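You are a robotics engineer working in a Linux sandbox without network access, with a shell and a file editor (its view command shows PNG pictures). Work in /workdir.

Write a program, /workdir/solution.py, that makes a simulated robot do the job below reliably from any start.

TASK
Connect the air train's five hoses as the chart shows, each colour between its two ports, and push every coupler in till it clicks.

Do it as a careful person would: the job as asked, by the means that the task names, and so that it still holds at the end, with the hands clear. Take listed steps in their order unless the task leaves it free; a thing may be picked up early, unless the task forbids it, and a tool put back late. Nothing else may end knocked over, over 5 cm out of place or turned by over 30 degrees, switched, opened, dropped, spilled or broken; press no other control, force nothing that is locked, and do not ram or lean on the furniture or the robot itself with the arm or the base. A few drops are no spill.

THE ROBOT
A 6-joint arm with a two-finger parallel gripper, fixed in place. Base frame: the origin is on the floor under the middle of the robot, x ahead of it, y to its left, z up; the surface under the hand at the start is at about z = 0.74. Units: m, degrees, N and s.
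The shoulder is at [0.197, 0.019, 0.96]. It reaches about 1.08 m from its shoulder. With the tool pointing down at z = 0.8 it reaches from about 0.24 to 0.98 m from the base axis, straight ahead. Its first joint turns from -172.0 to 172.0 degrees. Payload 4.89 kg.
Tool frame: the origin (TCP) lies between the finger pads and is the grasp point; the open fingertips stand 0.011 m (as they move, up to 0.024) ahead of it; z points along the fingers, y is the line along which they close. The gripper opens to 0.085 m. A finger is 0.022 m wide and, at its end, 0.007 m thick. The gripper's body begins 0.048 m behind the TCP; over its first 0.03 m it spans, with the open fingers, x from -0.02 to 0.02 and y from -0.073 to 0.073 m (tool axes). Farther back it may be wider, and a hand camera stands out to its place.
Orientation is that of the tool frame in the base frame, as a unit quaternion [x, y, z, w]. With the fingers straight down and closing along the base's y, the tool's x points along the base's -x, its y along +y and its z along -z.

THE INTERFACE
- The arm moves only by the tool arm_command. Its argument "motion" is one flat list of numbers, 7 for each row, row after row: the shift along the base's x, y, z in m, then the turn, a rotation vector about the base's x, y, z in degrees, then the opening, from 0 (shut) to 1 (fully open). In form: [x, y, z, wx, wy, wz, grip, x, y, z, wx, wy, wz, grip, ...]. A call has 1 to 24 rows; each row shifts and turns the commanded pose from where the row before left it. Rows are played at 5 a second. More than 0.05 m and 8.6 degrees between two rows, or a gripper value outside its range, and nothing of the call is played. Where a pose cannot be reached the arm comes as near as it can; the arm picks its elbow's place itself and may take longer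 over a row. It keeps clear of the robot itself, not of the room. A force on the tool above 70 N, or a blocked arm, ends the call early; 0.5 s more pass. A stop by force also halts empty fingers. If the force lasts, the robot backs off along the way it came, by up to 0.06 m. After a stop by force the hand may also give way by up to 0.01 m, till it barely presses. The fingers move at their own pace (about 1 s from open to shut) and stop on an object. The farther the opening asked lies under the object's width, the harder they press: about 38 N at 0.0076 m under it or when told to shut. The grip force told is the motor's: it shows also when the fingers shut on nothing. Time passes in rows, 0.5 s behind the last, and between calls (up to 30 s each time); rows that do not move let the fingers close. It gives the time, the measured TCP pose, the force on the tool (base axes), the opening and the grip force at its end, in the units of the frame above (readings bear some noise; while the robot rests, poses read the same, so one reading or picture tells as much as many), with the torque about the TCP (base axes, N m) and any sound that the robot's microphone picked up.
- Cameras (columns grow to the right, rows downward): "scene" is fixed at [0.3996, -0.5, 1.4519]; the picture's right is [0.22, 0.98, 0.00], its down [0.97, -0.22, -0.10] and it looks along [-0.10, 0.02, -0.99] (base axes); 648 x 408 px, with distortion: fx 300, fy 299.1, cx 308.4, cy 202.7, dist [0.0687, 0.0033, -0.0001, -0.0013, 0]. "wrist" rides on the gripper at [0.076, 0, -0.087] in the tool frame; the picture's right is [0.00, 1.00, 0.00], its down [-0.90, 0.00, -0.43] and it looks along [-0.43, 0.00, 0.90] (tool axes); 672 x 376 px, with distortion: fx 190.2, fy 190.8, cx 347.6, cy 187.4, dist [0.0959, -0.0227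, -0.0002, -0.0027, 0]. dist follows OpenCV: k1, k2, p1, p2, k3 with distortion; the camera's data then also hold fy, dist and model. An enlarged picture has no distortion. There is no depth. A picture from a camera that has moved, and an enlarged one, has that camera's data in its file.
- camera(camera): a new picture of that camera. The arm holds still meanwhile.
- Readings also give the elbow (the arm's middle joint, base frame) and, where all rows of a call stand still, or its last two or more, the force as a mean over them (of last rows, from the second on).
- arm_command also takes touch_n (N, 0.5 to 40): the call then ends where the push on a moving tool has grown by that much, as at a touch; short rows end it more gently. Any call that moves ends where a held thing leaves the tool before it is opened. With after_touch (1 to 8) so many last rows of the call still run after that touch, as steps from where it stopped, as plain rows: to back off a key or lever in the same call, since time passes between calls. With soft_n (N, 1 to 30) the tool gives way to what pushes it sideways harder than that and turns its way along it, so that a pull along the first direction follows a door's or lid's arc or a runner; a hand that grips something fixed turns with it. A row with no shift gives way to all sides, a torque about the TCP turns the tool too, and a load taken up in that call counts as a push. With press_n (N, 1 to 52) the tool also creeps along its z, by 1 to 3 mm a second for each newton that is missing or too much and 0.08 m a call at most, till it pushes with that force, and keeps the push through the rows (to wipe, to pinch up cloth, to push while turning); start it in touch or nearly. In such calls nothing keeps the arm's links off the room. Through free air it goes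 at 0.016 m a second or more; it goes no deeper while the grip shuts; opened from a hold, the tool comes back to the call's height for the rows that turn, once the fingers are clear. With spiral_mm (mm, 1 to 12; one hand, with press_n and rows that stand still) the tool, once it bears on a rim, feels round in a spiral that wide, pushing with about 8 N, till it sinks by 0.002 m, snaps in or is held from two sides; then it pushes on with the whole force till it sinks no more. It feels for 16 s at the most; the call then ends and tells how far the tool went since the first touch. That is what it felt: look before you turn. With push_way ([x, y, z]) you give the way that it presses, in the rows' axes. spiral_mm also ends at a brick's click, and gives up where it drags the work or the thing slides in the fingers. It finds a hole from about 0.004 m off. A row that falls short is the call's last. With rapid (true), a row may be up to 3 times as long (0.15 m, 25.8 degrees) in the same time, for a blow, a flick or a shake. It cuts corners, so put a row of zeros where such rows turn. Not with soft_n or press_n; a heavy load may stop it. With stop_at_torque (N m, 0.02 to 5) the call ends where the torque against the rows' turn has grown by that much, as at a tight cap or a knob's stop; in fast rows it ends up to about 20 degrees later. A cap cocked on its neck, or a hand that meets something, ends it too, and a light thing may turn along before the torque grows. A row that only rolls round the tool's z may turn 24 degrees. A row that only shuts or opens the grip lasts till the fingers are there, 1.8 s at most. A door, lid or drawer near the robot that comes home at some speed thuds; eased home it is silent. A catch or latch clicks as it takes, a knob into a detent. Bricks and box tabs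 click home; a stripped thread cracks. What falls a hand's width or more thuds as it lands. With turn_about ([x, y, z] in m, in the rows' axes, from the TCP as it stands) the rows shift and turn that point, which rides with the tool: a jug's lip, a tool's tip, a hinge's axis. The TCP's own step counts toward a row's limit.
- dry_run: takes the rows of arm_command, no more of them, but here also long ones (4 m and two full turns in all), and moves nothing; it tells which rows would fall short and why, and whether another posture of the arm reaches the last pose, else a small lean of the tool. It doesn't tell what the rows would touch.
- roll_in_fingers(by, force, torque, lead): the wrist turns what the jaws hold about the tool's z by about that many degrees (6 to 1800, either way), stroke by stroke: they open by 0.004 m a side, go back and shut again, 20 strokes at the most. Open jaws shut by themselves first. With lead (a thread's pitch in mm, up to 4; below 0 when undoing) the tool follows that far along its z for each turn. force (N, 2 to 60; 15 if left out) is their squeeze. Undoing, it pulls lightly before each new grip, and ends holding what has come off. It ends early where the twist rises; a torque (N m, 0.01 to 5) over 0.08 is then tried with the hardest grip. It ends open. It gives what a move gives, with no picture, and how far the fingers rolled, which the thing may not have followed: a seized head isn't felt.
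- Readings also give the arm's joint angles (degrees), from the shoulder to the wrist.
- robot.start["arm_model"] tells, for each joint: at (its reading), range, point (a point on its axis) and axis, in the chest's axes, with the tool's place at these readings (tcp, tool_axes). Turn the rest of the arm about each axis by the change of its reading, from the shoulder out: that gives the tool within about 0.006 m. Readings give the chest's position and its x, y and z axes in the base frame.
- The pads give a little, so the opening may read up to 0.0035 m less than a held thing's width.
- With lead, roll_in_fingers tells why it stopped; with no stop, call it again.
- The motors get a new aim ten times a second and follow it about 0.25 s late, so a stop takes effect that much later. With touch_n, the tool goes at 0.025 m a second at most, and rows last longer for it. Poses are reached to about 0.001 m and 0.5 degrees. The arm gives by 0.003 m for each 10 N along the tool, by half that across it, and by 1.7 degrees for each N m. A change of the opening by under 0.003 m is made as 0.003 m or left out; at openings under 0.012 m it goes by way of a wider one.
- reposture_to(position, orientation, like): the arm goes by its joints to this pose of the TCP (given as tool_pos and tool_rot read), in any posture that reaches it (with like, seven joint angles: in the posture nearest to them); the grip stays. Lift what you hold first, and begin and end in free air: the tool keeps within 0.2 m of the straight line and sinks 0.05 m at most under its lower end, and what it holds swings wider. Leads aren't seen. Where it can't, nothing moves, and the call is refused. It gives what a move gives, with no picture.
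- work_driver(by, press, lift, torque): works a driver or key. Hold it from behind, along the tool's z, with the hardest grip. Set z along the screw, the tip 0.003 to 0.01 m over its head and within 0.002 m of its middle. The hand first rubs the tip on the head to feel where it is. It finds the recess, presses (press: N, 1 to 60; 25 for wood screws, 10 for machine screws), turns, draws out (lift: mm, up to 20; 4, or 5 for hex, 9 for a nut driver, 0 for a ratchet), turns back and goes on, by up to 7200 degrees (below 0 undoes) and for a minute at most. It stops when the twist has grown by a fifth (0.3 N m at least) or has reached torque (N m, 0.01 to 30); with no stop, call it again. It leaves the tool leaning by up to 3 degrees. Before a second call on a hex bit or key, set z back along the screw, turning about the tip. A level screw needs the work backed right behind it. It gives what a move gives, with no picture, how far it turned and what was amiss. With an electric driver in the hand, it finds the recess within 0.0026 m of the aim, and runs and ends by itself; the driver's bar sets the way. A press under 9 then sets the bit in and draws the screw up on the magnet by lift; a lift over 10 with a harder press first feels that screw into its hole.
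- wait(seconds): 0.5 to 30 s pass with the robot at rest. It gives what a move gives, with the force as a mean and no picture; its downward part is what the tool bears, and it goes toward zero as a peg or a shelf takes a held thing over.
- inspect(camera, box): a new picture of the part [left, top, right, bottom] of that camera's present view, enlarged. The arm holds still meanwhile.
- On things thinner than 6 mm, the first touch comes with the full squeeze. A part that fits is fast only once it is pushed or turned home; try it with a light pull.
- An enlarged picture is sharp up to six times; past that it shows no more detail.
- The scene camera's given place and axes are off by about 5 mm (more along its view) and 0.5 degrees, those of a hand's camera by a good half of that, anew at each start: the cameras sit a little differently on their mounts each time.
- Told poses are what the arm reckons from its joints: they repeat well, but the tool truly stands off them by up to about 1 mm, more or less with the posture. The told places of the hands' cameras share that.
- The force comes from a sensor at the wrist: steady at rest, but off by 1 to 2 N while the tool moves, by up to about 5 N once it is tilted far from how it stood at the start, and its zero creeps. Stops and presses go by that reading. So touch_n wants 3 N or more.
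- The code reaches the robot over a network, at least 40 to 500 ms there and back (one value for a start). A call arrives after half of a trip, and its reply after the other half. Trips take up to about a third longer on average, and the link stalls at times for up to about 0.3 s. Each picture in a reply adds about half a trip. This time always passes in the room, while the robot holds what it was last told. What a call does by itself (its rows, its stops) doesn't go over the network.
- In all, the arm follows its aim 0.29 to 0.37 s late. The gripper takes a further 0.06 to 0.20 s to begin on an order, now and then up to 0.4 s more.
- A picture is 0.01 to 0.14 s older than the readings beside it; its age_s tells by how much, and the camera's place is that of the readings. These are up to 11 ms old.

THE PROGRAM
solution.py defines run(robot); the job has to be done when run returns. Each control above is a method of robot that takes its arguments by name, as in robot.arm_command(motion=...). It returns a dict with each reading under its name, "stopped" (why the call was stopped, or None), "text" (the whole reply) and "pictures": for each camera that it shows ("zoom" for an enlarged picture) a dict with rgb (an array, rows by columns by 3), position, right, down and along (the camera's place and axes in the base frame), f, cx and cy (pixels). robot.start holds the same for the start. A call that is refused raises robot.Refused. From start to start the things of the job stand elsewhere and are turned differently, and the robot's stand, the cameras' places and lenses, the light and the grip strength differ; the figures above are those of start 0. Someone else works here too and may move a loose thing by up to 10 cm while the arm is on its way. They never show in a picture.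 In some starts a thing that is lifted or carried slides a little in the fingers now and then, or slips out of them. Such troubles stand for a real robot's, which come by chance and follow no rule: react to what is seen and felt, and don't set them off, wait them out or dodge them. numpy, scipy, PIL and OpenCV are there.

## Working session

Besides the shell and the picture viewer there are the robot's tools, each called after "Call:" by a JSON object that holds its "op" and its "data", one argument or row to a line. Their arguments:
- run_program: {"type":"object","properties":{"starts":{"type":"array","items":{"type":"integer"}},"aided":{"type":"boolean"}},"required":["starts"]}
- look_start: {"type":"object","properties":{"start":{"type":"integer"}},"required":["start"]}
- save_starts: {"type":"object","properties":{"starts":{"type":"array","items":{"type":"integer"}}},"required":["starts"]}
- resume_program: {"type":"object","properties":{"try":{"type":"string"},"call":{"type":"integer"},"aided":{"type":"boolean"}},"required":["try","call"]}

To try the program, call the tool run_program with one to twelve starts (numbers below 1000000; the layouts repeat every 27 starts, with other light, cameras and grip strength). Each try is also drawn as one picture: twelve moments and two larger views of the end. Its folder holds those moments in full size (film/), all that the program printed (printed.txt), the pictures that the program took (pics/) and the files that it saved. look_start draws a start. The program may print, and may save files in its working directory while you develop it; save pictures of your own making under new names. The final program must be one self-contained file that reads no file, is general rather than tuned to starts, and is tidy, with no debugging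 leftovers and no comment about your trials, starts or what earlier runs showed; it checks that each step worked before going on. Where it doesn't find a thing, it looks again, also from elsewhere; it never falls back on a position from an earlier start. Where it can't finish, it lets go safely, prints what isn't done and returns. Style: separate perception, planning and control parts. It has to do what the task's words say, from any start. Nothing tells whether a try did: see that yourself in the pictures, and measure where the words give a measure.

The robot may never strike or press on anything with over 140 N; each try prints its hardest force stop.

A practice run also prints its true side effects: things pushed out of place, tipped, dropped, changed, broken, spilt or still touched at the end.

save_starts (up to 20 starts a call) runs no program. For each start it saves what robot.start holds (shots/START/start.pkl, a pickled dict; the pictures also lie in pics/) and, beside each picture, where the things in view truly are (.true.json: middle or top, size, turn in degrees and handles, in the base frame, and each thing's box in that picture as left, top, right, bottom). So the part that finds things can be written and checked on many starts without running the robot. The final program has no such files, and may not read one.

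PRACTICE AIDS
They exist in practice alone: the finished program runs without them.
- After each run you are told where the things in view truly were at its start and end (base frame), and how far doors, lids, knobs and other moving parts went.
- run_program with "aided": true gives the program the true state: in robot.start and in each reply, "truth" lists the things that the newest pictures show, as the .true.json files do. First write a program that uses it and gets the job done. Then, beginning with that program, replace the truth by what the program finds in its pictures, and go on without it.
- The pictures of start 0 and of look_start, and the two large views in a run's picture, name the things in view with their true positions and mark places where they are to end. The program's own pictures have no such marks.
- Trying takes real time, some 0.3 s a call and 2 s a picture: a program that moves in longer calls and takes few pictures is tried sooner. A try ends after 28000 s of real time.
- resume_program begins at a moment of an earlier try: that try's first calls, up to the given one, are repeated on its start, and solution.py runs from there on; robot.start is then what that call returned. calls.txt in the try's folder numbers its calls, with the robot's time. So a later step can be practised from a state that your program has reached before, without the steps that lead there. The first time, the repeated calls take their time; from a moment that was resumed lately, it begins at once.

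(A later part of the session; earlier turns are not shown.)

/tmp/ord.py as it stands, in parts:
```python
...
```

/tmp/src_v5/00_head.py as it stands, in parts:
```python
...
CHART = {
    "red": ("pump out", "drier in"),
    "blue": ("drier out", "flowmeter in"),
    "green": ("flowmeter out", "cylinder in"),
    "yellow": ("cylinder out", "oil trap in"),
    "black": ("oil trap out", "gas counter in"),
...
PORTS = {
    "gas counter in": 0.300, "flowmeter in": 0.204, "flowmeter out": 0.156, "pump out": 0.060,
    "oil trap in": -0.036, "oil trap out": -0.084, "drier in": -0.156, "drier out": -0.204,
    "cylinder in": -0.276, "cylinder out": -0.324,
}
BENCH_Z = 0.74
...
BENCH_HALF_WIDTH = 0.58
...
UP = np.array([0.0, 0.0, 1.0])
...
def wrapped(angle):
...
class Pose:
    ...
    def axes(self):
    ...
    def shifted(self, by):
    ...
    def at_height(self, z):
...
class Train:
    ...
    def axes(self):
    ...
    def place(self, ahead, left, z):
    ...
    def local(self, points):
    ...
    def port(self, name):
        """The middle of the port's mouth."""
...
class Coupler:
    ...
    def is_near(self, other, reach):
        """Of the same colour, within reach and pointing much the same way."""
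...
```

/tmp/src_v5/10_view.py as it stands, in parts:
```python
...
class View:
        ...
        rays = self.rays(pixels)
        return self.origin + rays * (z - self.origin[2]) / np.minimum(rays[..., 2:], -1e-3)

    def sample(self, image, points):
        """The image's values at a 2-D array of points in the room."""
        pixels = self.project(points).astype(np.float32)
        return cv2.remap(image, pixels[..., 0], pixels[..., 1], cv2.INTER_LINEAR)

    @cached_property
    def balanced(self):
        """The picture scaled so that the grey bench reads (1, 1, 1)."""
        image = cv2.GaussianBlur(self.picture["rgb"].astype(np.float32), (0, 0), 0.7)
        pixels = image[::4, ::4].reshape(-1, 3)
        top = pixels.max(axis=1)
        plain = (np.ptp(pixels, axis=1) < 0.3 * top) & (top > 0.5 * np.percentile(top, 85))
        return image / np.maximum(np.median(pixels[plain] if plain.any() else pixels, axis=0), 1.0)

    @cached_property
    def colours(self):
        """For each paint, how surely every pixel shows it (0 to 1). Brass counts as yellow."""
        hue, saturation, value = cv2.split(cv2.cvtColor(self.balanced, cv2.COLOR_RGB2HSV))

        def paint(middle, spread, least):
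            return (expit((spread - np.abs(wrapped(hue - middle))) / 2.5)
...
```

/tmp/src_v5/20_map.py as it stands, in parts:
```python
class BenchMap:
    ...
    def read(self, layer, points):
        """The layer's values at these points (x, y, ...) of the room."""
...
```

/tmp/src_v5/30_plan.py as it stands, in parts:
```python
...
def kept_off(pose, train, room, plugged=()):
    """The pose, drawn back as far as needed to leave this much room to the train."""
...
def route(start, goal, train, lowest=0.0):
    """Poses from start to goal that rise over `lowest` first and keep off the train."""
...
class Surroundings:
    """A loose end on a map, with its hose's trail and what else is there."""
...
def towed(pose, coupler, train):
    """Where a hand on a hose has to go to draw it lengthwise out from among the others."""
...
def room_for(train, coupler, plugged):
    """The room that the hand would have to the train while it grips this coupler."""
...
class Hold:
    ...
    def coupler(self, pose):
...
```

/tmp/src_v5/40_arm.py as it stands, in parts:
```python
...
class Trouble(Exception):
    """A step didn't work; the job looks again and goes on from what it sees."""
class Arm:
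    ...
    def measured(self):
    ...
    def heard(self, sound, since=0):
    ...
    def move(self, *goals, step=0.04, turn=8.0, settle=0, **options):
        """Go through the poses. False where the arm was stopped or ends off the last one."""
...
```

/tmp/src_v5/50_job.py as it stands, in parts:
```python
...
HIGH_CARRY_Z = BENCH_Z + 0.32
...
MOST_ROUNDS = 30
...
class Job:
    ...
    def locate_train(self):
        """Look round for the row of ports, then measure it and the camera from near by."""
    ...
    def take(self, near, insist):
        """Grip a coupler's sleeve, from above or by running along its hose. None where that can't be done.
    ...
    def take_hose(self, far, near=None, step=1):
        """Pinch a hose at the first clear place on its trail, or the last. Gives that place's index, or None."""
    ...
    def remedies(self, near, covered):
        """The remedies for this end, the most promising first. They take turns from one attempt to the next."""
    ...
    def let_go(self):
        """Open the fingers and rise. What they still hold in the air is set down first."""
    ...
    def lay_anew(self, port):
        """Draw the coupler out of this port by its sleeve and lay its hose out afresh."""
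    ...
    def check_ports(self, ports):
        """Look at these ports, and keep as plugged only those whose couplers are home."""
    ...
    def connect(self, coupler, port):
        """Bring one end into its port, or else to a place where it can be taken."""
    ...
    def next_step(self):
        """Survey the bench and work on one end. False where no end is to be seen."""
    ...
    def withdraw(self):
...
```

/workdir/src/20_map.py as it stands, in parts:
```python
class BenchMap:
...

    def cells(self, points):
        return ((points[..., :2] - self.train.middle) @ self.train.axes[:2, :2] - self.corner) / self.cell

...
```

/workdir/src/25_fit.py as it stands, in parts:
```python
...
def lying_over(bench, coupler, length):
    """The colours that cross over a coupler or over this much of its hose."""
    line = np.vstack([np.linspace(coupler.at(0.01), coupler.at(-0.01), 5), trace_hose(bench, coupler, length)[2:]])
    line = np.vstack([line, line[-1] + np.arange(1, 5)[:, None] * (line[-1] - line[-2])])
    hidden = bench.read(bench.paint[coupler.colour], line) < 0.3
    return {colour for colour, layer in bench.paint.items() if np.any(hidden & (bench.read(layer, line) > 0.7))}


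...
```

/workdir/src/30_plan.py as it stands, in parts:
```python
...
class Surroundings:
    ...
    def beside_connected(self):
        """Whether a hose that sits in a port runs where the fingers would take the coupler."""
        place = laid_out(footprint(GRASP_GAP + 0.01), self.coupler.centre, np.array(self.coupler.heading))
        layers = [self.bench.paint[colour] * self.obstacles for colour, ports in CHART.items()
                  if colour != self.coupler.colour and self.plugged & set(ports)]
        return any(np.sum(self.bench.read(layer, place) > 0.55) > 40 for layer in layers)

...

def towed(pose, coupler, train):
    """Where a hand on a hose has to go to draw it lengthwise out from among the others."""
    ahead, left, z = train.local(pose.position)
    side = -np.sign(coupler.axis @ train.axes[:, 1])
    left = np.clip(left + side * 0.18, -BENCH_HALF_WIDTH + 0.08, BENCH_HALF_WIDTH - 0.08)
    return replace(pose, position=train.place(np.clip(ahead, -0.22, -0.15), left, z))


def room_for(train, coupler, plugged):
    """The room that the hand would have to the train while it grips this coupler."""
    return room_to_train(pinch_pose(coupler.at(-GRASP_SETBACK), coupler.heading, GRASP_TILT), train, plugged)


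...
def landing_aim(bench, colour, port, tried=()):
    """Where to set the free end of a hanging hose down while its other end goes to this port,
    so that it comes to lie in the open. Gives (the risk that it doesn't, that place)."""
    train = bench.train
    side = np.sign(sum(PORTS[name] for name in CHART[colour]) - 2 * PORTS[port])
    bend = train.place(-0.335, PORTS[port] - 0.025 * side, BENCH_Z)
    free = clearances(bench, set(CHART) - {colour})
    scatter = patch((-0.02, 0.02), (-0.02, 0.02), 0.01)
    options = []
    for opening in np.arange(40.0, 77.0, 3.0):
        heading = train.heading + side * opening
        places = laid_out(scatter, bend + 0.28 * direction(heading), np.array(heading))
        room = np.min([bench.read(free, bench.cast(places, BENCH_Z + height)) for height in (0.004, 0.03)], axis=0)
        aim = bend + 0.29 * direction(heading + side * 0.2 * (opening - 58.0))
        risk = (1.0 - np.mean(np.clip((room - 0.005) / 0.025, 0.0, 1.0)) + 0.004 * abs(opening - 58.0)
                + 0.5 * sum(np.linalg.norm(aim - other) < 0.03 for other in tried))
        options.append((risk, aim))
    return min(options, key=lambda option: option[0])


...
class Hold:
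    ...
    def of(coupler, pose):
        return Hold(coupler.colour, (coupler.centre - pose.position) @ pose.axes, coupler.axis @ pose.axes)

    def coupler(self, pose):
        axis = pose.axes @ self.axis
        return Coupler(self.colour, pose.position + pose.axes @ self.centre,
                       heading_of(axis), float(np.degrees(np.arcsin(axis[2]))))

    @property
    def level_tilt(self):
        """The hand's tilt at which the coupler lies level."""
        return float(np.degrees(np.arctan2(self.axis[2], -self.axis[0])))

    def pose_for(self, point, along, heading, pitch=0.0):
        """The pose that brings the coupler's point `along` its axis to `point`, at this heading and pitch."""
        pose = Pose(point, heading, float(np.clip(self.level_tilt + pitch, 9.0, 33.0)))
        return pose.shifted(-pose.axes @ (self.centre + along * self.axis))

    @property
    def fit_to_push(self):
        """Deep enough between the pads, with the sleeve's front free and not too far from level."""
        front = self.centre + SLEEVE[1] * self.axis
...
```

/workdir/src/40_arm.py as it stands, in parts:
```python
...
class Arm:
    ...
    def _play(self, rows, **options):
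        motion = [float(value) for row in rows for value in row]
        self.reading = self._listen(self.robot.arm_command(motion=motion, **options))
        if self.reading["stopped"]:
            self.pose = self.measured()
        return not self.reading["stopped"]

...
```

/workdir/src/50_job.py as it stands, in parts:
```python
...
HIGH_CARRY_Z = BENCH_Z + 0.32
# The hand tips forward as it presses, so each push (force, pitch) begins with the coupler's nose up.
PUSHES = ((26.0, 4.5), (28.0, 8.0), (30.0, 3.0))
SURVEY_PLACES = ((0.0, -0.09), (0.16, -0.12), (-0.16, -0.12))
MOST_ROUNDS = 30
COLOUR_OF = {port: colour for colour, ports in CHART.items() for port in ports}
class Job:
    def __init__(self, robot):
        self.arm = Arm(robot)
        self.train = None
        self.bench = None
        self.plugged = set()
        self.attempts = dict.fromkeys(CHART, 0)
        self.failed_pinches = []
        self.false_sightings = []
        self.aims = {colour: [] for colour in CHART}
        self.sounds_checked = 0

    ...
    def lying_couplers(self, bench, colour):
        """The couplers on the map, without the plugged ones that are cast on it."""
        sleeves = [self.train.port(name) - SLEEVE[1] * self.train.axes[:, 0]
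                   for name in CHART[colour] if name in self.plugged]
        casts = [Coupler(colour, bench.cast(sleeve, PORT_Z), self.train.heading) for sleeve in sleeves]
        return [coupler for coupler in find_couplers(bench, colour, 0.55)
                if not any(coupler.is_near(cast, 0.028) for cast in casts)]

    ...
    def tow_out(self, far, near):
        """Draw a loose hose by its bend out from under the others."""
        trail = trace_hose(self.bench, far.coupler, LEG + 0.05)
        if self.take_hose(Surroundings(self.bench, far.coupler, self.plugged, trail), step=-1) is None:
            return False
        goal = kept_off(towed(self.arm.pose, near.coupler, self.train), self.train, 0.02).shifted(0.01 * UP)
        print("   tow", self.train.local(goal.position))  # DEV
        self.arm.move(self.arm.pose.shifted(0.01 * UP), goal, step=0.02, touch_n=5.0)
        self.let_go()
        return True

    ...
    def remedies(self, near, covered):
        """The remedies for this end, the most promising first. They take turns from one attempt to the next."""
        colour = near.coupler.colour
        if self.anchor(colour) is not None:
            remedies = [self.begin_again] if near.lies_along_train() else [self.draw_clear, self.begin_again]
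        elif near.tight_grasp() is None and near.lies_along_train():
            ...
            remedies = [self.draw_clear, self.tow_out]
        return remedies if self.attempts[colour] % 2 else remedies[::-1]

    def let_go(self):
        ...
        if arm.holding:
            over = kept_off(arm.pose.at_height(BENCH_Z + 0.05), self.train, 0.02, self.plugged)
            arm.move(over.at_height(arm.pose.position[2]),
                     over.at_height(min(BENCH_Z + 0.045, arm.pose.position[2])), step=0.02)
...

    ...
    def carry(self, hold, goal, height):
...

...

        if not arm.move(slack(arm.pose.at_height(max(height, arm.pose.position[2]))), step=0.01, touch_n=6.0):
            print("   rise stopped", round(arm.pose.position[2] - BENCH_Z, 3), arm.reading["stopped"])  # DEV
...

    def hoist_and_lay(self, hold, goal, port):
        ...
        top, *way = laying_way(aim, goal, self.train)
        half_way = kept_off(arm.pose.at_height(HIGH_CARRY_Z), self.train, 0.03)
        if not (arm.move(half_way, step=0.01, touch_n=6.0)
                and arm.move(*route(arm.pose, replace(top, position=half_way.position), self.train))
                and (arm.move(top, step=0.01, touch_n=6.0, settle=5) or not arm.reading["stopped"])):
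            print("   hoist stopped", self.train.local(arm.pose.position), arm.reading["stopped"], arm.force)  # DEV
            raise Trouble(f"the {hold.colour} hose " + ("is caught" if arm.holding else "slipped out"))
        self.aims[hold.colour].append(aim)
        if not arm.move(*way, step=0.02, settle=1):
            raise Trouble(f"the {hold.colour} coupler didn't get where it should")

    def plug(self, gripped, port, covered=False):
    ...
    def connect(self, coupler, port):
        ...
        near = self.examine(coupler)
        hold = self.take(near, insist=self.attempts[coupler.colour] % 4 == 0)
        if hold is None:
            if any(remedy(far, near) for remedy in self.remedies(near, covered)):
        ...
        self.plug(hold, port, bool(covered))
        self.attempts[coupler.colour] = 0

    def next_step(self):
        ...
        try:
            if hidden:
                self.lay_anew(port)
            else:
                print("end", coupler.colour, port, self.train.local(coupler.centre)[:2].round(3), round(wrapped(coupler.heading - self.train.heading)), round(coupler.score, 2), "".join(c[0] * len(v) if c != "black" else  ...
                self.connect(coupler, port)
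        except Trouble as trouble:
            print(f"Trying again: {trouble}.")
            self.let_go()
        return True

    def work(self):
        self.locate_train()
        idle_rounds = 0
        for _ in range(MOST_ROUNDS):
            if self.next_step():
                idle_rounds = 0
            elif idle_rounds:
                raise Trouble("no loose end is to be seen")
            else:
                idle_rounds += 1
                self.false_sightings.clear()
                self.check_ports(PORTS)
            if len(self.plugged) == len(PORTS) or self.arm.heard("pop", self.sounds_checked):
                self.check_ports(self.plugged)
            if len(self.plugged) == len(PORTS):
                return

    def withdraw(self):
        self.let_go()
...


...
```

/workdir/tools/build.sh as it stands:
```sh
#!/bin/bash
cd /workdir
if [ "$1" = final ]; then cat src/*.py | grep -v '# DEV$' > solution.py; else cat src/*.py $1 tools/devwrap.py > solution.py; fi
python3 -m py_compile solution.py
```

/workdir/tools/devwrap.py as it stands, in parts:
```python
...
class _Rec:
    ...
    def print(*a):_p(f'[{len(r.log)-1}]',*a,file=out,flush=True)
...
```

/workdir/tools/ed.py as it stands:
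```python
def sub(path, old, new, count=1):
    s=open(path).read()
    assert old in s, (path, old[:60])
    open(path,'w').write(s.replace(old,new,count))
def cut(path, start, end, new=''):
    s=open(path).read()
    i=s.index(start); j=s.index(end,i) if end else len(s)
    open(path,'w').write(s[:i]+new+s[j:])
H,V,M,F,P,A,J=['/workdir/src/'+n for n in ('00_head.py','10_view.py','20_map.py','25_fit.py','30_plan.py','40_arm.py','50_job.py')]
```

View /tmp/o.png

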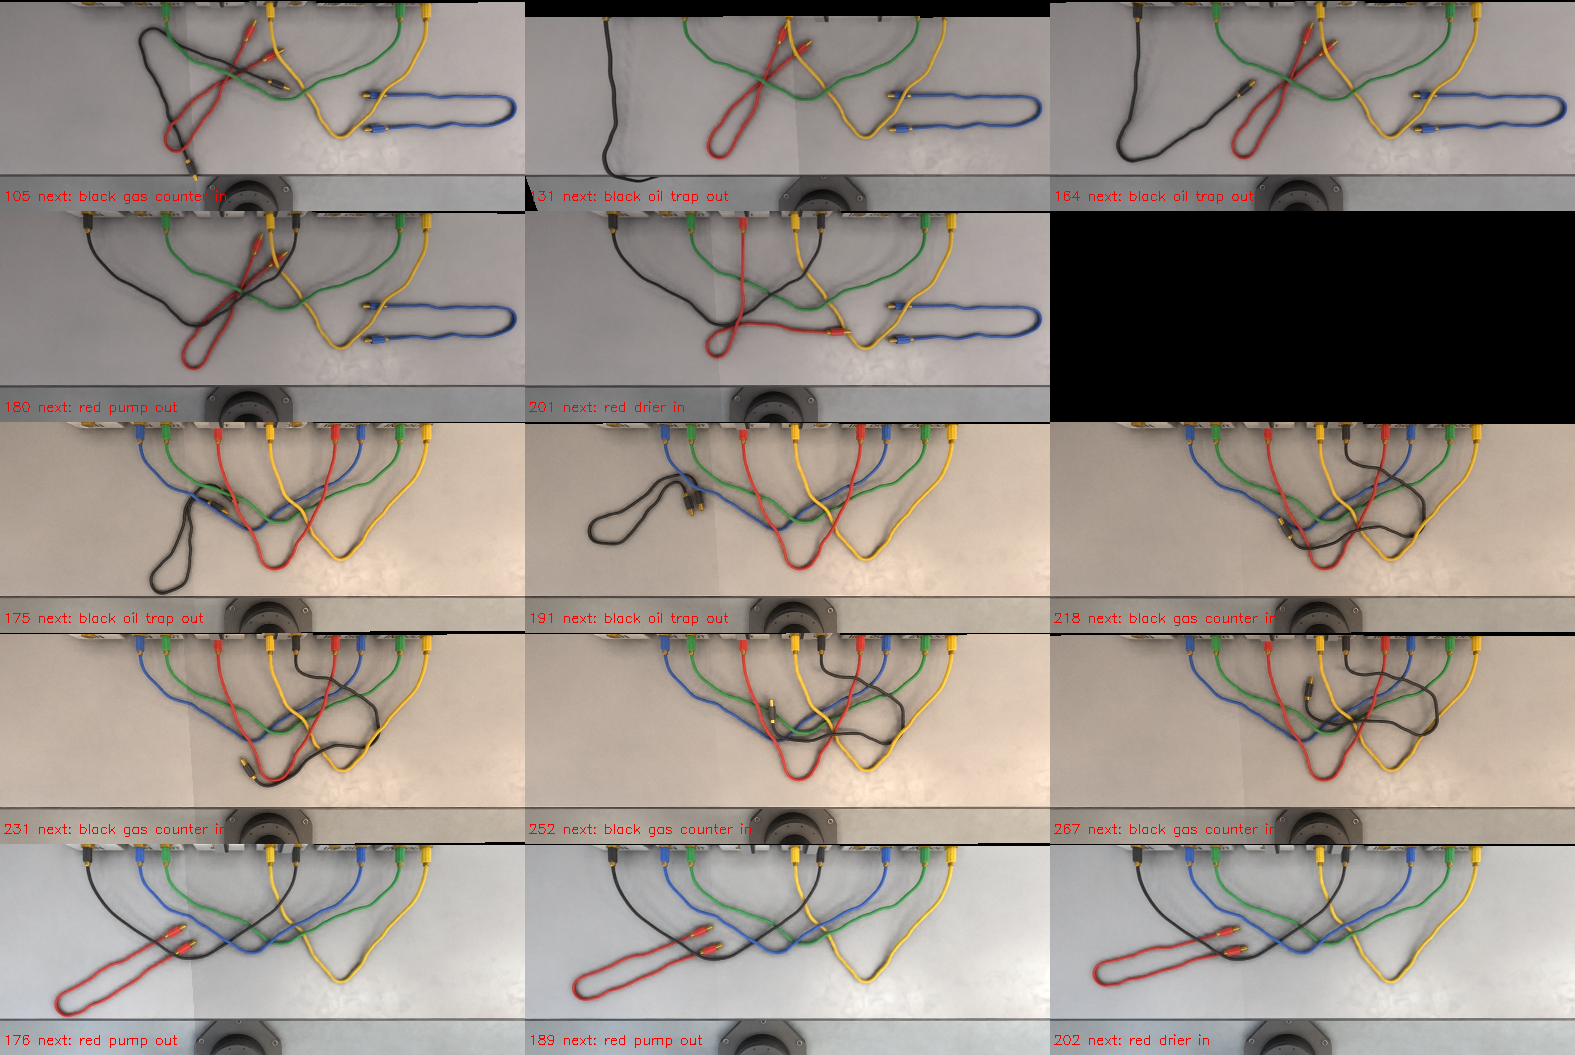

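```bash
cd /workdir; python3 - <<'E'
exec(open('/workdir/tools/ed.py').read())
sub(M,'''    def cells(self, points):''','''    @cached_property
    def hoses(self):
        """The paints without the couplers' brass, which shows as specks of yellow."""
        labels, _ = ndimage.label(self.paint["yellow"] > 0.5)
        large = np.bincount(labels.ravel()) * self.cell ** 2 > 3.3e-4
        return self.paint | {"yellow": self.paint["yellow"] * large[labels]}

    def cells(self, points):''')
sub(F,"for colour, layer in bench.paint.items() if np.any(hidden &","for colour, layer in bench.hoses.items() if np.any(hidden &")
sub(P,"layers = [self.bench.paint[colour] * self.obstacles","layers = [self.bench.hoses[colour] * self.obstacles")
sub(P,"+ 0.004 * abs(opening - 58.0)\n","+ 0.004 * abs(opening - 58.0)\n                + 0.03 * max(opening - 70.0, 0.0)\n")
sub(P,"+ 0.03 * max(opening - 70.0, 0.0)\n                + 0.5 *","+ 0.03 * max(opening - 70.0, 0.0) + 0.5 *")
cut(P,"def towed(","def room_for(",'''def tow_shift(point, coupler, train):
    """How far a hose that is held at this point has to go to come out lengthwise from among the others."""
    ahead, left, z = train.local(point)
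    side = -np.sign(coupler.axis @ train.axes[:, 1])
    left = np.clip(left + side * 0.18, -BENCH_HALF_WIDTH + 0.08, BENCH_HALF_WIDTH - 0.08)
    return train.place(np.clip(ahead, -0.22, -0.15), left, z) - point


''')
sub(J,'''        if self.take_hose(Surroundings(self.bench, far.coupler, self.plugged, trail), step=-1) is None:
            return False
        goal = kept_off(towed(self.arm.pose, near.coupler, self.train), self.train, 0.02).shifted(0.01 * UP)
''','''        if (np.linalg.norm(tow_shift(trail[-1], near.coupler, self.train)) < 0.06
                or self.take_hose(Surroundings(self.bench, far.coupler, self.plugged, trail), step=-1) is None):
            return False
        shift = tow_shift(self.arm.pose.position, near.coupler, self.train)
        goal = kept_off(self.arm.pose.shifted(shift + 0.01 * UP), self.train, 0.02)
''')
sub(J,"coupler.is_near(cast, 0.028)","coupler.is_near(cast, 0.05)")
sub(J,'''        self.aims = {colour: [] for colour in CHART}
''','''        self.remedies_tried = dict.fromkeys(CHART, 0)
        self.aims = {colour: [] for colour in CHART}
        self.caught = None
''')
sub(J,'''        return remedies if self.attempts[colour] % 2 else remedies[::-1]
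''','''        self.remedies_tried[colour] += 1
        return remedies if self.remedies_tried[colour] % 3 else remedies[::-1]
''')
sub(J,'"""The remedies for this end, the most promising first. They take turns from one attempt to the next."""','"""The remedies for this end, the most promising first; every third time the other way round."""')
cut(J,"        half_way = kept_off(","        self.aims[hold.colour].append",'''        half_way = kept_off(arm.pose.at_height(HIGH_CARRY_Z), self.train, 0.03)
        for poses, options in (([half_way], GUARDED_LIFT),
                               (route(half_way, replace(top, position=half_way.position), self.train), {}),
                               ([top], GUARDED_LIFT | {"settle": 5})):
            arm.move(*poses, **options)
            if arm.stopped:
                print("   hoist stopped", self.train.local(arm.pose.position), arm.force, arm.reading["stopped"][:50])  # DEV
                self.caught = hold.colour if arm.holding else None
                raise Trouble(f"the {hold.colour} hose " + ("is caught" if arm.holding else "slipped out"))
''')
sub(J,"arm.pose.position[2]))), step=0.01, touch_n=6.0):","arm.pose.position[2]))), **GUARDED_LIFT):")
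sub(J,"# The hand tips forward","# A lift stops short of the pull that would draw a coupler out of its port.\nGUARDED_LIFT = {\"step\": 0.01, \"touch_n\": 6.0}\n# The hand tips forward")
sub(A,'''    @property
    def force(self):''','''    @property
    def stopped(self):
        return bool(self.reading["stopped"])

    @property
    def force(self):''')
sub(A,'''        if self.reading["stopped"]:
            self.pose = self.measured()
        return not self.reading["stopped"]''','''        if self.stopped:
            self.pose = self.measured()
        return not self.stopped''')
sub(J,'''            over = kept_off(arm.pose.at_height(BENCH_Z + 0.05), self.train, 0.02, self.plugged)
''','''            upright = replace(arm.pose, tilt=min(arm.pose.tilt, 20.0))
            over = kept_off(upright.at_height(BENCH_Z + 0.05), self.train, 0.02, self.plugged)
''')
sub(J,'''        hold = self.take(near, insist=self.attempts[coupler.colour] % 4 == 0)
''','''        caught, self.caught = self.caught == coupler.colour, None
        hold = None if caught else self.take(near, insist=self.attempts[coupler.colour] % 4 == 0)
''')
sub(J,"        self.attempts[coupler.colour] = 0\n","        self.attempts[coupler.colour] = self.remedies_tried[coupler.colour] = 0\n")
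cut(J,"        try:\n            if hidden:","    def withdraw(",'''        if hidden:
            self.lay_anew(port)
        else:
            print("end", coupler.colour, port, self.train.local(coupler.centre)[:2].round(3), round(wrapped(coupler.heading - self.train.heading)), round(coupler.score, 2), "".join(c[0] * len(v) if c != "black" else "k" * len(v) for c, v in loose.items()))  # DEV
            self.connect(coupler, port)
        return True

    def work(self):
        """Go on till a look at all the ports shows every coupler home, or no end is left to be seen."""
        self.locate_train()
        idle_rounds = 0
        for _ in range(MOST_ROUNDS):
            try:
                if len(self.plugged) == len(PORTS) or idle_rounds:
                    self.false_sightings.clear()
                    self.check_ports(PORTS)
                elif self.arm.heard("pop", self.sounds_checked):
                    self.check_ports(self.plugged)
                if len(self.plugged) == len(PORTS) or idle_rounds == 2:
                    return
                idle_rounds = 0 if self.next_step() else idle_rounds + 1
            except Trouble as trouble:
                print(f"Trying again: {trouble}.")
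                idle_rounds = 0
                self.let_go()

''')
sub(J,"MOST_ROUNDS = 30","MOST_ROUNDS = 45")
E
python3 /tmp/ov.py runs/023_start20 runs/019_start14 >/dev/null; python3 /tmp/ord.py runs/019_start3; tools/build.sh
```

```text
runs/019_start3 ('blue', 'black', 'yellow', 'red', 'green') {'blue': np.float64(-0.41), 'black': np.float64(-0.31)}
     flowmeter in [-0.28 -0.04] 0.66 [-0.12  0.03] False False
     drier out [-0.24 -0.07] 0.52 [-0.1  -0.06] True True
```

Call:
{"op": "run_program", "data": {
  "starts": [27,29,31,32,33,36,38,40,42,43]
}}

```text
start 27: the program ran to its end; ended at 1245 s after 582 calls; force stops 0; side effects: none; picture: runs/026_start27/film.png
truly, at the start (base frame, m): red hose middle [0.571, -0.2, 0.745]; red coupler middle [0.456, -0.31, 0.747], turned -43.0 degrees; red coupler middle [0.47, -0.318, 0.747], turned -44.0 degrees; blue hose middle [0.256, -0.474, 0.744]; blue coupler middle [0.301, -0.321, 0.747], turned -24.0 degrees; blue coupler middle [0.339, -0.338, 0.747], turned 156.0 degrees; green hose middle [0.613, -0.241, 0.745]; green coupler middle [0.519, -0.371, 0.747], turned -29.0 degrees; green coupler middle [0.552, -0.386, 0.747], turned -31.0 degrees; yellow hose middle [0.283, -0.606, 0.744]; yellow coupler middle [0.412, -0.512, 0.747], turned -63.0 degrees; yellow coupler middle [0.432, -0.549, 0.747], turned 120.0 degrees; black hose middle [0.591, -0.045, 0.744]; black coupler middle [0.484, -0.163, 0.747], turned 146.0 degrees; black coupler middle [0.519, -0.187, 0.747], turned -35.0 degrees
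truly, at the end (base frame, m): red hose middle [0.585, -0.325, 0.744]; red coupler middle [0.421, -0.315, 0.748], turned 93.0 degrees; red coupler middle [0.433, -0.357, 0.748], turned 90.0 degrees; blue hose middle [0.494, -0.367, 0.769]; blue coupler middle [0.719, -0.304, 0.782], turned -133.0 degrees; blue coupler middle [0.431, -0.592, 0.782], turned -139.0 degrees; green hose middle [0.457, -0.415, 0.768]; green coupler middle [0.38, -0.643, 0.782], turned -132.0 degrees; green coupler middle [0.685, -0.338, 0.782], turned -129.0 degrees; yellow hose middle [0.35, -0.476, 0.76]; yellow coupler middle [0.55, -0.474, 0.782], turned -136.0 degrees; yellow coupler middle [0.346, -0.677, 0.782], turned -138.0 degrees; black hose middle [0.566, -0.288, 0.76]; black coupler middle [0.516, -0.507, 0.782], turned -131.0 degrees; black coupler middle [0.787, -0.236, 0.782], turned -128.0 degrees
[582] Not done: red to pump out, red to drier in.
[582] cpu 78.5

start 29: the program ran to its end; ended at 695 s after 248 calls; force stops 0; side effects: none; picture: runs/026_start29/film.png
truly, at the start (base frame, m): red hose middle [0.741, -0.227, 0.744]; red coupler middle [0.582, -0.244, 0.747], turned -78.0 degrees; red coupler middle [0.592, -0.284, 0.747], turned 105.0 degrees; blue hose middle [0.168, -0.536, 0.743]; blue coupler middle [0.308, -0.46, 0.747], turned -71.0 degrees; blue coupler middle [0.323, -0.499, 0.747], turned 111.0 degrees; green hose middle [0.654, -0.365, 0.744]; green coupler middle [0.518, -0.448, 0.747], turned 129.0 degrees; green coupler middle [0.544, -0.481, 0.747], turned -52.0 degrees; yellow hose middle [0.317, -0.776, 0.744]; yellow coupler middle [0.387, -0.634, 0.747], turned 167.0 degrees; yellow coupler middle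 [0.424, -0.656, 0.747], turned 153.0 degrees; black hose middle [0.577, -0.125, 0.744]; black coupler middle [0.47, -0.243, 0.747], turned 146.0 degrees; black coupler middle [0.505, -0.267, 0.747], turned -35.0 degrees
truly, at the end (base frame, m): red hose middle [0.433, -0.449, 0.762]; red coupler middle [0.465, -0.629, 0.782], turned -132.0 degrees; red coupler middle [0.618, -0.476, 0.782], turned -131.0 degrees; blue hose middle [0.495, -0.439, 0.762]; blue coupler middle [0.719, -0.375, 0.782], turned -141.0 degrees; blue coupler middle [0.431, -0.663, 0.782], turned -145.0 degrees; green hose middle [0.451, -0.489, 0.764]; green coupler middle [0.379, -0.712, 0.782], turned -134.0 degrees; green coupler middle [0.685, -0.409, 0.782], turned 46.0 degrees; yellow hose middle [0.352, -0.544, 0.761]; yellow coupler middle [0.55, -0.544, 0.782], turned 49.0 degrees; yellow coupler middle [0.346, -0.747, 0.782], turned 36.0 degrees; black hose middle [0.567, -0.358, 0.759]; black coupler middle [0.516, -0.578, 0.782], turned -121.0 degrees; black coupler middle [0.787, -0.307, 0.782], turned 30.0 degrees
[248] All five hoses are connected and clicked home.
[248] cpu 32.7

start 31: the program ran to its end; ended at 719 s after 259 calls; force stops 0; side effects: none; picture: runs/026_start31/film.png
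truly, at the start (base frame, m): red hose middle [0.599, -0.299, 0.746]; red coupler middle [0.468, -0.389, 0.747], turned -47.0 degrees; red coupler middle [0.498, -0.419, 0.747], turned 138.0 degrees; blue hose middle [0.187, -0.618, 0.748]; blue coupler middle [0.191, -0.46, 0.748], turned 156.0 degrees; blue coupler middle [0.215, -0.462, 0.748], turned 164.0 degrees; green hose middle [0.754, -0.234, 0.744]; green coupler middle [0.601, -0.28, 0.747], turned 115.0 degrees; green coupler middle [0.619, -0.318, 0.747], turned -70.0 degrees; yellow hose middle [0.239, -0.573, 0.745]; yellow coupler middle [0.342, -0.454, 0.747], turned 130.0 degrees; yellow coupler middle [0.372, -0.483, 0.747], turned 131.0 degrees; black hose middle [0.543, -0.217, 0.744]; black coupler middle [0.401, -0.291, 0.747], turned 125.0 degrees; black coupler middle [0.425, -0.325, 0.747], turned -55.0 degrees
truly, at the end (base frame, m): red hose middle [0.404, -0.408, 0.756]; red coupler middle [0.43, -0.594, 0.782], turned -132.0 degrees; red coupler middle [0.582, -0.441, 0.782], turned -123.0 degrees; blue hose middle [0.458, -0.402, 0.767]; blue coupler middle [0.684, -0.339, 0.782], turned 47.0 degrees; blue coupler middle [0.396, -0.627, 0.782], turned 46.0 degrees; green hose middle [0.423, -0.451, 0.765]; green coupler middle [0.345, -0.678, 0.782], turned -134.0 degrees; green coupler middle [0.65, -0.373, 0.782], turned -133.0 degrees; yellow hose middle [0.326, -0.524, 0.766]; yellow coupler middle [0.514, -0.509, 0.782], turned 45.0 degrees; yellow coupler middle [0.311, -0.712, 0.782], turned 46.0 degrees; black hose middle [0.53, -0.323, 0.762]; black coupler middle [0.481, -0.543, 0.782], turned -135.0 degrees; black coupler middle [0.752, -0.271, 0.782], turned -133.0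 degrees
[259] All five hoses are connected and clicked home.
[259] cpu 32.5

start 32: the program ran to its end; ended at 817 s after 299 calls; force stops 0; side effects: none; picture: runs/026_start32/film.png
truly, at the start (base frame, m): red hose middle [0.581, -0.212, 0.744]; red coupler middle [0.435, -0.277, 0.747], turned -60.0 degrees; red coupler middle [0.457, -0.313, 0.747], turned 123.0 degrees; blue hose middle [0.179, -0.42, 0.744]; blue coupler middle [0.296, -0.311, 0.747], turned -55.0 degrees; blue coupler middle [0.32, -0.345, 0.747], turned 126.0 degrees; green hose middle [0.723, -0.193, 0.744]; green coupler middle [0.591, -0.282, 0.747], turned 132.0 degrees; green coupler middle [0.619, -0.313, 0.747], turned -49.0 degrees; yellow hose middle [0.314, -0.548, 0.744]; yellow coupler middle [0.398, -0.413, 0.747], turned -42.0 degrees; yellow coupler middle [0.43, -0.439, 0.747], turned 142.0 degrees; black hose middle [0.469, -0.115, 0.744]; black coupler middle [0.347, -0.218, 0.747], turned 138.0 degrees; black coupler middle [0.378, -0.246, 0.747], turned -43.0 degrees
truly, at the end (base frame, m): red hose middle [0.399, -0.342, 0.763]; red coupler middle [0.43, -0.523, 0.782], turned 57.0 degrees; red coupler middle [0.582, -0.37, 0.782], turned -139.0 degrees; blue hose middle [0.458, -0.332, 0.763]; blue coupler middle [0.684, -0.269, 0.782], turned 48.0 degrees; blue coupler middle [0.396, -0.557, 0.782], turned 53.0 degrees; green hose middle [0.423, -0.381, 0.765]; green coupler middle [0.345, -0.608, 0.782], turned 36.0 degrees; green coupler middle [0.65, -0.302, 0.782], turned -133.0 degrees; yellow hose middle [0.314, -0.441, 0.758]; yellow coupler middle [0.514, -0.438, 0.782], turned -142.0 degrees; yellow coupler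 middle [0.311, -0.642, 0.782], turned -137.0 degrees; black hose middle [0.535, -0.244, 0.758]; black coupler middle [0.481, -0.471, 0.782], turned -70.0 degrees; black coupler middle [0.751, -0.2, 0.782], turned -133.0 degrees
[299] All five hoses are connected and clicked home.
[299] cpu 33.7

start 33: the program ran to its end; ended at 993 s after 384 calls; force stops 0; side effects: none; picture: runs/026_start33/film.png
truly, at the start (base frame, m): red hose middle [0.619, -0.435, 0.76]; red coupler middle [0.472, -0.481, 0.747], turned -72.0 degrees; red coupler middle [0.485, -0.521, 0.747], turned -73.0 degrees; blue hose middle [0.131, -0.483, 0.73]; blue coupler middle [0.285, -0.44, 0.748], turned 92.0 degrees; blue coupler middle [0.285, -0.484, 0.748], turned 91.0 degrees; green hose middle [0.721, -0.322, 0.744]; green coupler middle [0.57, -0.371, 0.747], turned 116.0 degrees; green coupler middle [0.588, -0.409, 0.747], turned -65.0 degrees; yellow hose middle [0.241, -0.519, 0.744]; yellow coupler middle [0.373, -0.43, 0.747], turned -63.0 degrees; yellow coupler middle [0.391, -0.467, 0.747], turned 120.0 degrees; black hose middle [0.643, -0.195, 0.744]; black coupler middle [0.487, -0.23, 0.747], turned 111.0 degrees; black coupler middle [0.502, -0.269, 0.747], turned -70.0 degrees
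truly, at the end (base frame, m): red hose middle [0.429, -0.476, 0.773]; red coupler middle [0.582, -0.512, 0.782], turned -136.0 degrees; red coupler middle [0.43, -0.664, 0.782], turned 42.0 degrees; blue hose middle [0.459, -0.473, 0.759]; blue coupler middle [0.683, -0.41, 0.782], turned 48.0 degrees; blue coupler middle [0.396, -0.698, 0.782], turned -158.0 degrees; green hose middle [0.422, -0.52, 0.77]; green coupler middle [0.345, -0.749, 0.782], turned -132.0 degrees; green coupler middle [0.65, -0.444, 0.782], turned -137.0 degrees; yellow hose middle [0.312, -0.585, 0.758]; yellow coupler middle [0.514, -0.58, 0.782], turned 57.0 degrees; yellow coupler middle [0.311, -0.783, 0.782], turned 58.0 degrees; black hose middle [0.535, -0.39, 0.763]; black coupler middle [0.481, -0.613, 0.782], turned -134.0 degrees; black coupler middle [0.751, -0.342, 0.782], turned -126.0 degrees
[384] All five hoses are connected and clicked home.
[384] cpu 41.5

start 36: the program ran to its end; ended at 893 s after 284 calls; force stops 0; side effects: none; picture: runs/026_start36/film.png
truly, at the start (base frame, m): red hose middle [0.665, -0.355, 0.744]; red coupler middle [0.594, -0.47, 0.747], turned 125.0 degrees; red coupler middle [0.616, -0.506, 0.747], turned -75.0 degrees; blue hose middle [0.312, -0.569, 0.744]; blue coupler middle [0.361, -0.417, 0.747], turned -26.0 degrees; blue coupler middle [0.399, -0.436, 0.747], turned 155.0 degrees; green hose middle [0.801, -0.234, 0.744]; green coupler middle [0.687, -0.345, 0.747], turned 142.0 degrees; green coupler middle [0.72, -0.371, 0.747], turned -38.0 degrees; yellow hose middle [0.391, -0.666, 0.744]; yellow coupler middle [0.476, -0.532, 0.747], turned -42.0 degrees; yellow coupler middle [0.508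, -0.559, 0.747], turned 141.0 degrees; black hose middle [0.585, -0.26, 0.744]; black coupler middle [0.498, -0.393, 0.747], turned 155.0 degrees; black coupler middle [0.535, -0.411, 0.747], turned -26.0 degrees
truly, at the end (base frame, m): red hose middle [0.492, -0.474, 0.761]; red coupler middle [0.536, -0.629, 0.782], turned 44.0 degrees; red coupler middle [0.688, -0.476, 0.782], turned -119.0 degrees; blue hose middle [0.564, -0.439, 0.766]; blue coupler middle [0.79, -0.375, 0.782], turned 51.0 degrees; blue coupler middle [0.502, -0.663, 0.782], turned -136.0 degrees; green hose middle [0.529, -0.486, 0.763]; green coupler middle [0.451, -0.714, 0.782], turned -129.0 degrees; green coupler middle [0.756, -0.409, 0.782], turned -130.0 degrees; yellow hose middle [0.42, -0.548, 0.758]; yellow coupler middle [0.62, -0.544, 0.782], turned 46.0 degrees; yellow coupler middle [0.417, -0.748, 0.782], turned -149.0 degrees; black hose middle [0.637, -0.358, 0.759]; black coupler middle [0.587, -0.578, 0.782], turned 5.0 degrees; black coupler middle [0.857, -0.307, 0.782], turned -130.0 degrees
[284] All five hoses are connected and clicked home.
[284] cpu 35.7

start 38: the program ran to its end; ended at 870 s after 338 calls; force stops 0; side effects: none; picture: runs/026_start38/film.png
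truly, at the start (base frame, m): red hose middle [0.712, -0.364, 0.744]; red coupler middle [0.553, -0.362, 0.747], turned -85.0 degrees; red coupler middle [0.558, -0.404, 0.747], turned 98.0 degrees; blue hose middle [0.236, -0.526, 0.743]; blue coupler middle [0.367, -0.434, 0.747], turned -64.0 degrees; blue coupler middle [0.386, -0.472, 0.747], turned 118.0 degrees; green hose middle [0.601, -0.344, 0.75]; green coupler middle [0.522, -0.479, 0.748], turned -9.0 degrees; green coupler middle [0.56, -0.496, 0.747], turned -24.0 degrees; yellow hose middle [0.212, -0.721, 0.744]; yellow coupler middle [0.353, -0.648, 0.747], turned -72.0 degrees; yellow coupler middle [0.367, -0.687, 0.747], turned 111.0 degrees; black hose middle [0.611, -0.294, 0.744]; black coupler middle [0.458, -0.338, 0.747], turned 114.0 degrees; black coupler middle [0.475, -0.376, 0.747], turned -67.0 degrees
truly, at the end (base frame, m): red hose middle [0.401, -0.553, 0.76]; red coupler middle [0.43, -0.735, 0.782], turned 43.0 degrees; red coupler middle [0.582, -0.582, 0.782], turned -133.0 degrees; blue hose middle [0.459, -0.541, 0.763]; blue coupler middle [0.683, -0.48, 0.782], turned 110.0 degrees; blue coupler middle [0.396, -0.768, 0.782], turned 45.0 degrees; green hose middle [0.418, -0.591, 0.765]; green coupler middle [0.345, -0.82, 0.782], turned 43.0 degrees; green coupler middle [0.65, -0.515, 0.782], turned -132.0 degrees; yellow hose middle [0.314, -0.652, 0.763]; yellow coupler middle [0.514, -0.65, 0.782], turned 158.0 degrees; yellow coupler middle [0.311, -0.854, 0.782], turned -135.0 degrees; black hose middle [0.531, -0.463, 0.763]; black coupler middle [0.481, -0.684, 0.782], turned -131.0 degrees; black coupler middle [0.752, -0.413, 0.782], turned -134.0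 degrees
[338] All five hoses are connected and clicked home.
[338] cpu 59.0

start 40: the program ran to its end; ended at 829 s after 274 calls; force stops 0; side effects: none; picture: runs/026_start40/film.png
truly, at the start (base frame, m): red hose middle [0.708, -0.34, 0.744]; red coupler middle [0.546, -0.354, 0.747], turned 103.0 degrees; red coupler middle [0.562, -0.4, 0.747], turned 107.0 degrees; blue hose middle [0.383, -0.475, 0.744]; blue coupler middle [0.434, -0.325, 0.747], turned -27.0 degrees; blue coupler middle [0.472, -0.343, 0.747], turned 154.0 degrees; green hose middle [0.703, -0.42, 0.745]; green coupler middle [0.569, -0.504, 0.747], turned 131.0 degrees; green coupler middle [0.587, -0.529, 0.747], turned 125.0 degrees; yellow hose middle [0.414, -0.708, 0.744]; yellow coupler middle [0.443, -0.555, 0.747], turned -25.0 degrees; yellow coupler middle [0.484, -0.562, 0.747], turned 174.0 degrees; black hose middle [0.694, -0.241, 0.744]; black coupler middle [0.536, -0.257, 0.747], turned 104.0 degrees; black coupler middle [0.545, -0.297, 0.747], turned -77.0 degrees
truly, at the end (base frame, m): red hose middle [0.508, -0.446, 0.758]; red coupler middle [0.535, -0.628, 0.782], turned 38.0 degrees; red coupler middle [0.688, -0.476, 0.782], turned 6.0 degrees; blue hose middle [0.565, -0.437, 0.768]; blue coupler middle [0.79, -0.374, 0.782], turned -137.0 degrees; blue coupler middle [0.502, -0.663, 0.782], turned -136.0 degrees; green hose middle [0.53, -0.487, 0.759]; green coupler middle [0.451, -0.714, 0.782], turned -134.0 degrees; green coupler middle [0.756, -0.408, 0.782], turned -131.0 degrees; yellow hose middle [0.424, -0.544, 0.759]; yellow coupler middle [0.62, -0.544, 0.782], turned 47.0 degrees; yellow coupler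 middle [0.417, -0.748, 0.782], turned 78.0 degrees; black hose middle [0.636, -0.358, 0.763]; black coupler middle [0.587, -0.578, 0.782], turned -133.0 degrees; black coupler middle [0.858, -0.307, 0.782], turned -134.0 degrees
[274] All five hoses are connected and clicked home.
[274] cpu 34.4

start 42: the program ran to its end; ended at 1078 s after 405 calls; force stops 0; side effects: none; picture: runs/026_start42/film.png
truly, at the start (base frame, m): red hose middle [0.541, -0.257, 0.744]; red coupler middle [0.454, -0.391, 0.747], turned -30.0 degrees; red coupler middle [0.492, -0.408, 0.747], turned 155.0 degrees; blue hose middle [0.322, -0.434, 0.744]; blue coupler middle [0.33, -0.274, 0.747], turned -11.0 degrees; blue coupler middle [0.372, -0.282, 0.747], turned 170.0 degrees; green hose middle [0.674, -0.181, 0.744]; green coupler middle [0.546, -0.276, 0.748], turned 44.0 degrees; green coupler middle [0.575, -0.305, 0.747], turned -46.0 degrees; yellow hose middle [0.272, -0.587, 0.745]; yellow coupler middle [0.368, -0.462, 0.748], turned 9.0 degrees; yellow coupler middle [0.407, -0.497, 0.747], turned -53.0 degrees; black hose middle [0.532, -0.104, 0.744]; black coupler middle [0.432, -0.229, 0.747], turned 149.0 degrees; black coupler middle [0.468, -0.25, 0.747], turned -32.0 degrees
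truly, at the end (base frame, m): red hose middle [0.401, -0.34, 0.76]; red coupler middle [0.43, -0.523, 0.782], turned -136.0 degrees; red coupler middle [0.582, -0.37, 0.782], turned -117.0 degrees; blue hose middle [0.46, -0.331, 0.761]; blue coupler middle [0.684, -0.269, 0.782], turned -138.0 degrees; blue coupler middle [0.396, -0.556, 0.782], turned -139.0 degrees; green hose middle [0.421, -0.379, 0.772]; green coupler middle [0.345, -0.607, 0.782], turned -137.0 degrees; green coupler middle [0.65, -0.302, 0.782], turned -137.0 degrees; yellow hose middle [0.315, -0.441, 0.758]; yellow coupler middle [0.514, -0.438, 0.782], turned -141.0 degrees; yellow coupler middle [0.311, -0.641, 0.782], turned 53.0 degrees; black hose middle [0.53, -0.252, 0.763]; black coupler middle [0.481, -0.472, 0.782], turned -135.0 degrees; black coupler middle [0.752, -0.201, 0.782], turned -132.0 degrees
[405] All five hoses are connected and clicked home.
[405] cpu 45.6

start 43: the program ran to its end; ended at 779 s after 280 calls; force stops 0; side effects: none; picture: runs/026_start43/film.png
truly, at the start (base frame, m): red hose middle [0.474, -0.335, 0.744]; red coupler middle [0.41, -0.432, 0.747], turned 106.0 degrees; red coupler middle [0.421, -0.473, 0.747], turned 112.0 degrees; blue hose middle [0.113, -0.377, 0.735]; blue coupler middle [0.252, -0.3, 0.748], turned 107.0 degrees; blue coupler middle [0.267, -0.341, 0.747], turned 109.0 degrees; green hose middle [0.657, -0.255, 0.744]; green coupler middle [0.506, -0.306, 0.747], turned 118.0 degrees; green coupler middle [0.525, -0.344, 0.747], turned -64.0 degrees; yellow hose middle [0.218, -0.614, 0.744]; yellow coupler middle [0.241, -0.457, 0.747], turned -18.0 degrees; yellow coupler middle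 [0.281, -0.468, 0.747], turned 165.0 degrees; black hose middle [0.478, -0.134, 0.744]; black coupler middle [0.342, -0.217, 0.747], turned 129.0 degrees; black coupler middle [0.368, -0.25, 0.747], turned -51.0 degrees
truly, at the end (base frame, m): red hose middle [0.312, -0.447, 0.764]; red coupler middle [0.359, -0.594, 0.782], turned -135.0 degrees; red coupler middle [0.512, -0.441, 0.782], turned -136.0 degrees; blue hose middle [0.389, -0.405, 0.759]; blue coupler middle [0.613, -0.339, 0.782], turned 48.0 degrees; blue coupler middle [0.325, -0.627, 0.782], turned 45.0 degrees; green hose middle [0.353, -0.45, 0.766]; green coupler middle [0.274, -0.678, 0.782], turned -133.0 degrees; green coupler middle [0.579, -0.373, 0.782], turned -134.0 degrees; yellow hose middle [0.243, -0.512, 0.759]; yellow coupler middle [0.443, -0.509, 0.782], turned -134.0 degrees; yellow coupler middle [0.24, -0.712, 0.782], turned 52.0 degrees; black hose middle [0.465, -0.32, 0.761]; black coupler middle [0.41, -0.542, 0.782], turned -77.0 degrees; black coupler middle [0.681, -0.271, 0.782], turned -137.0 degrees
[280] All five hoses are connected and clicked home.
[280] cpu 32.1
```

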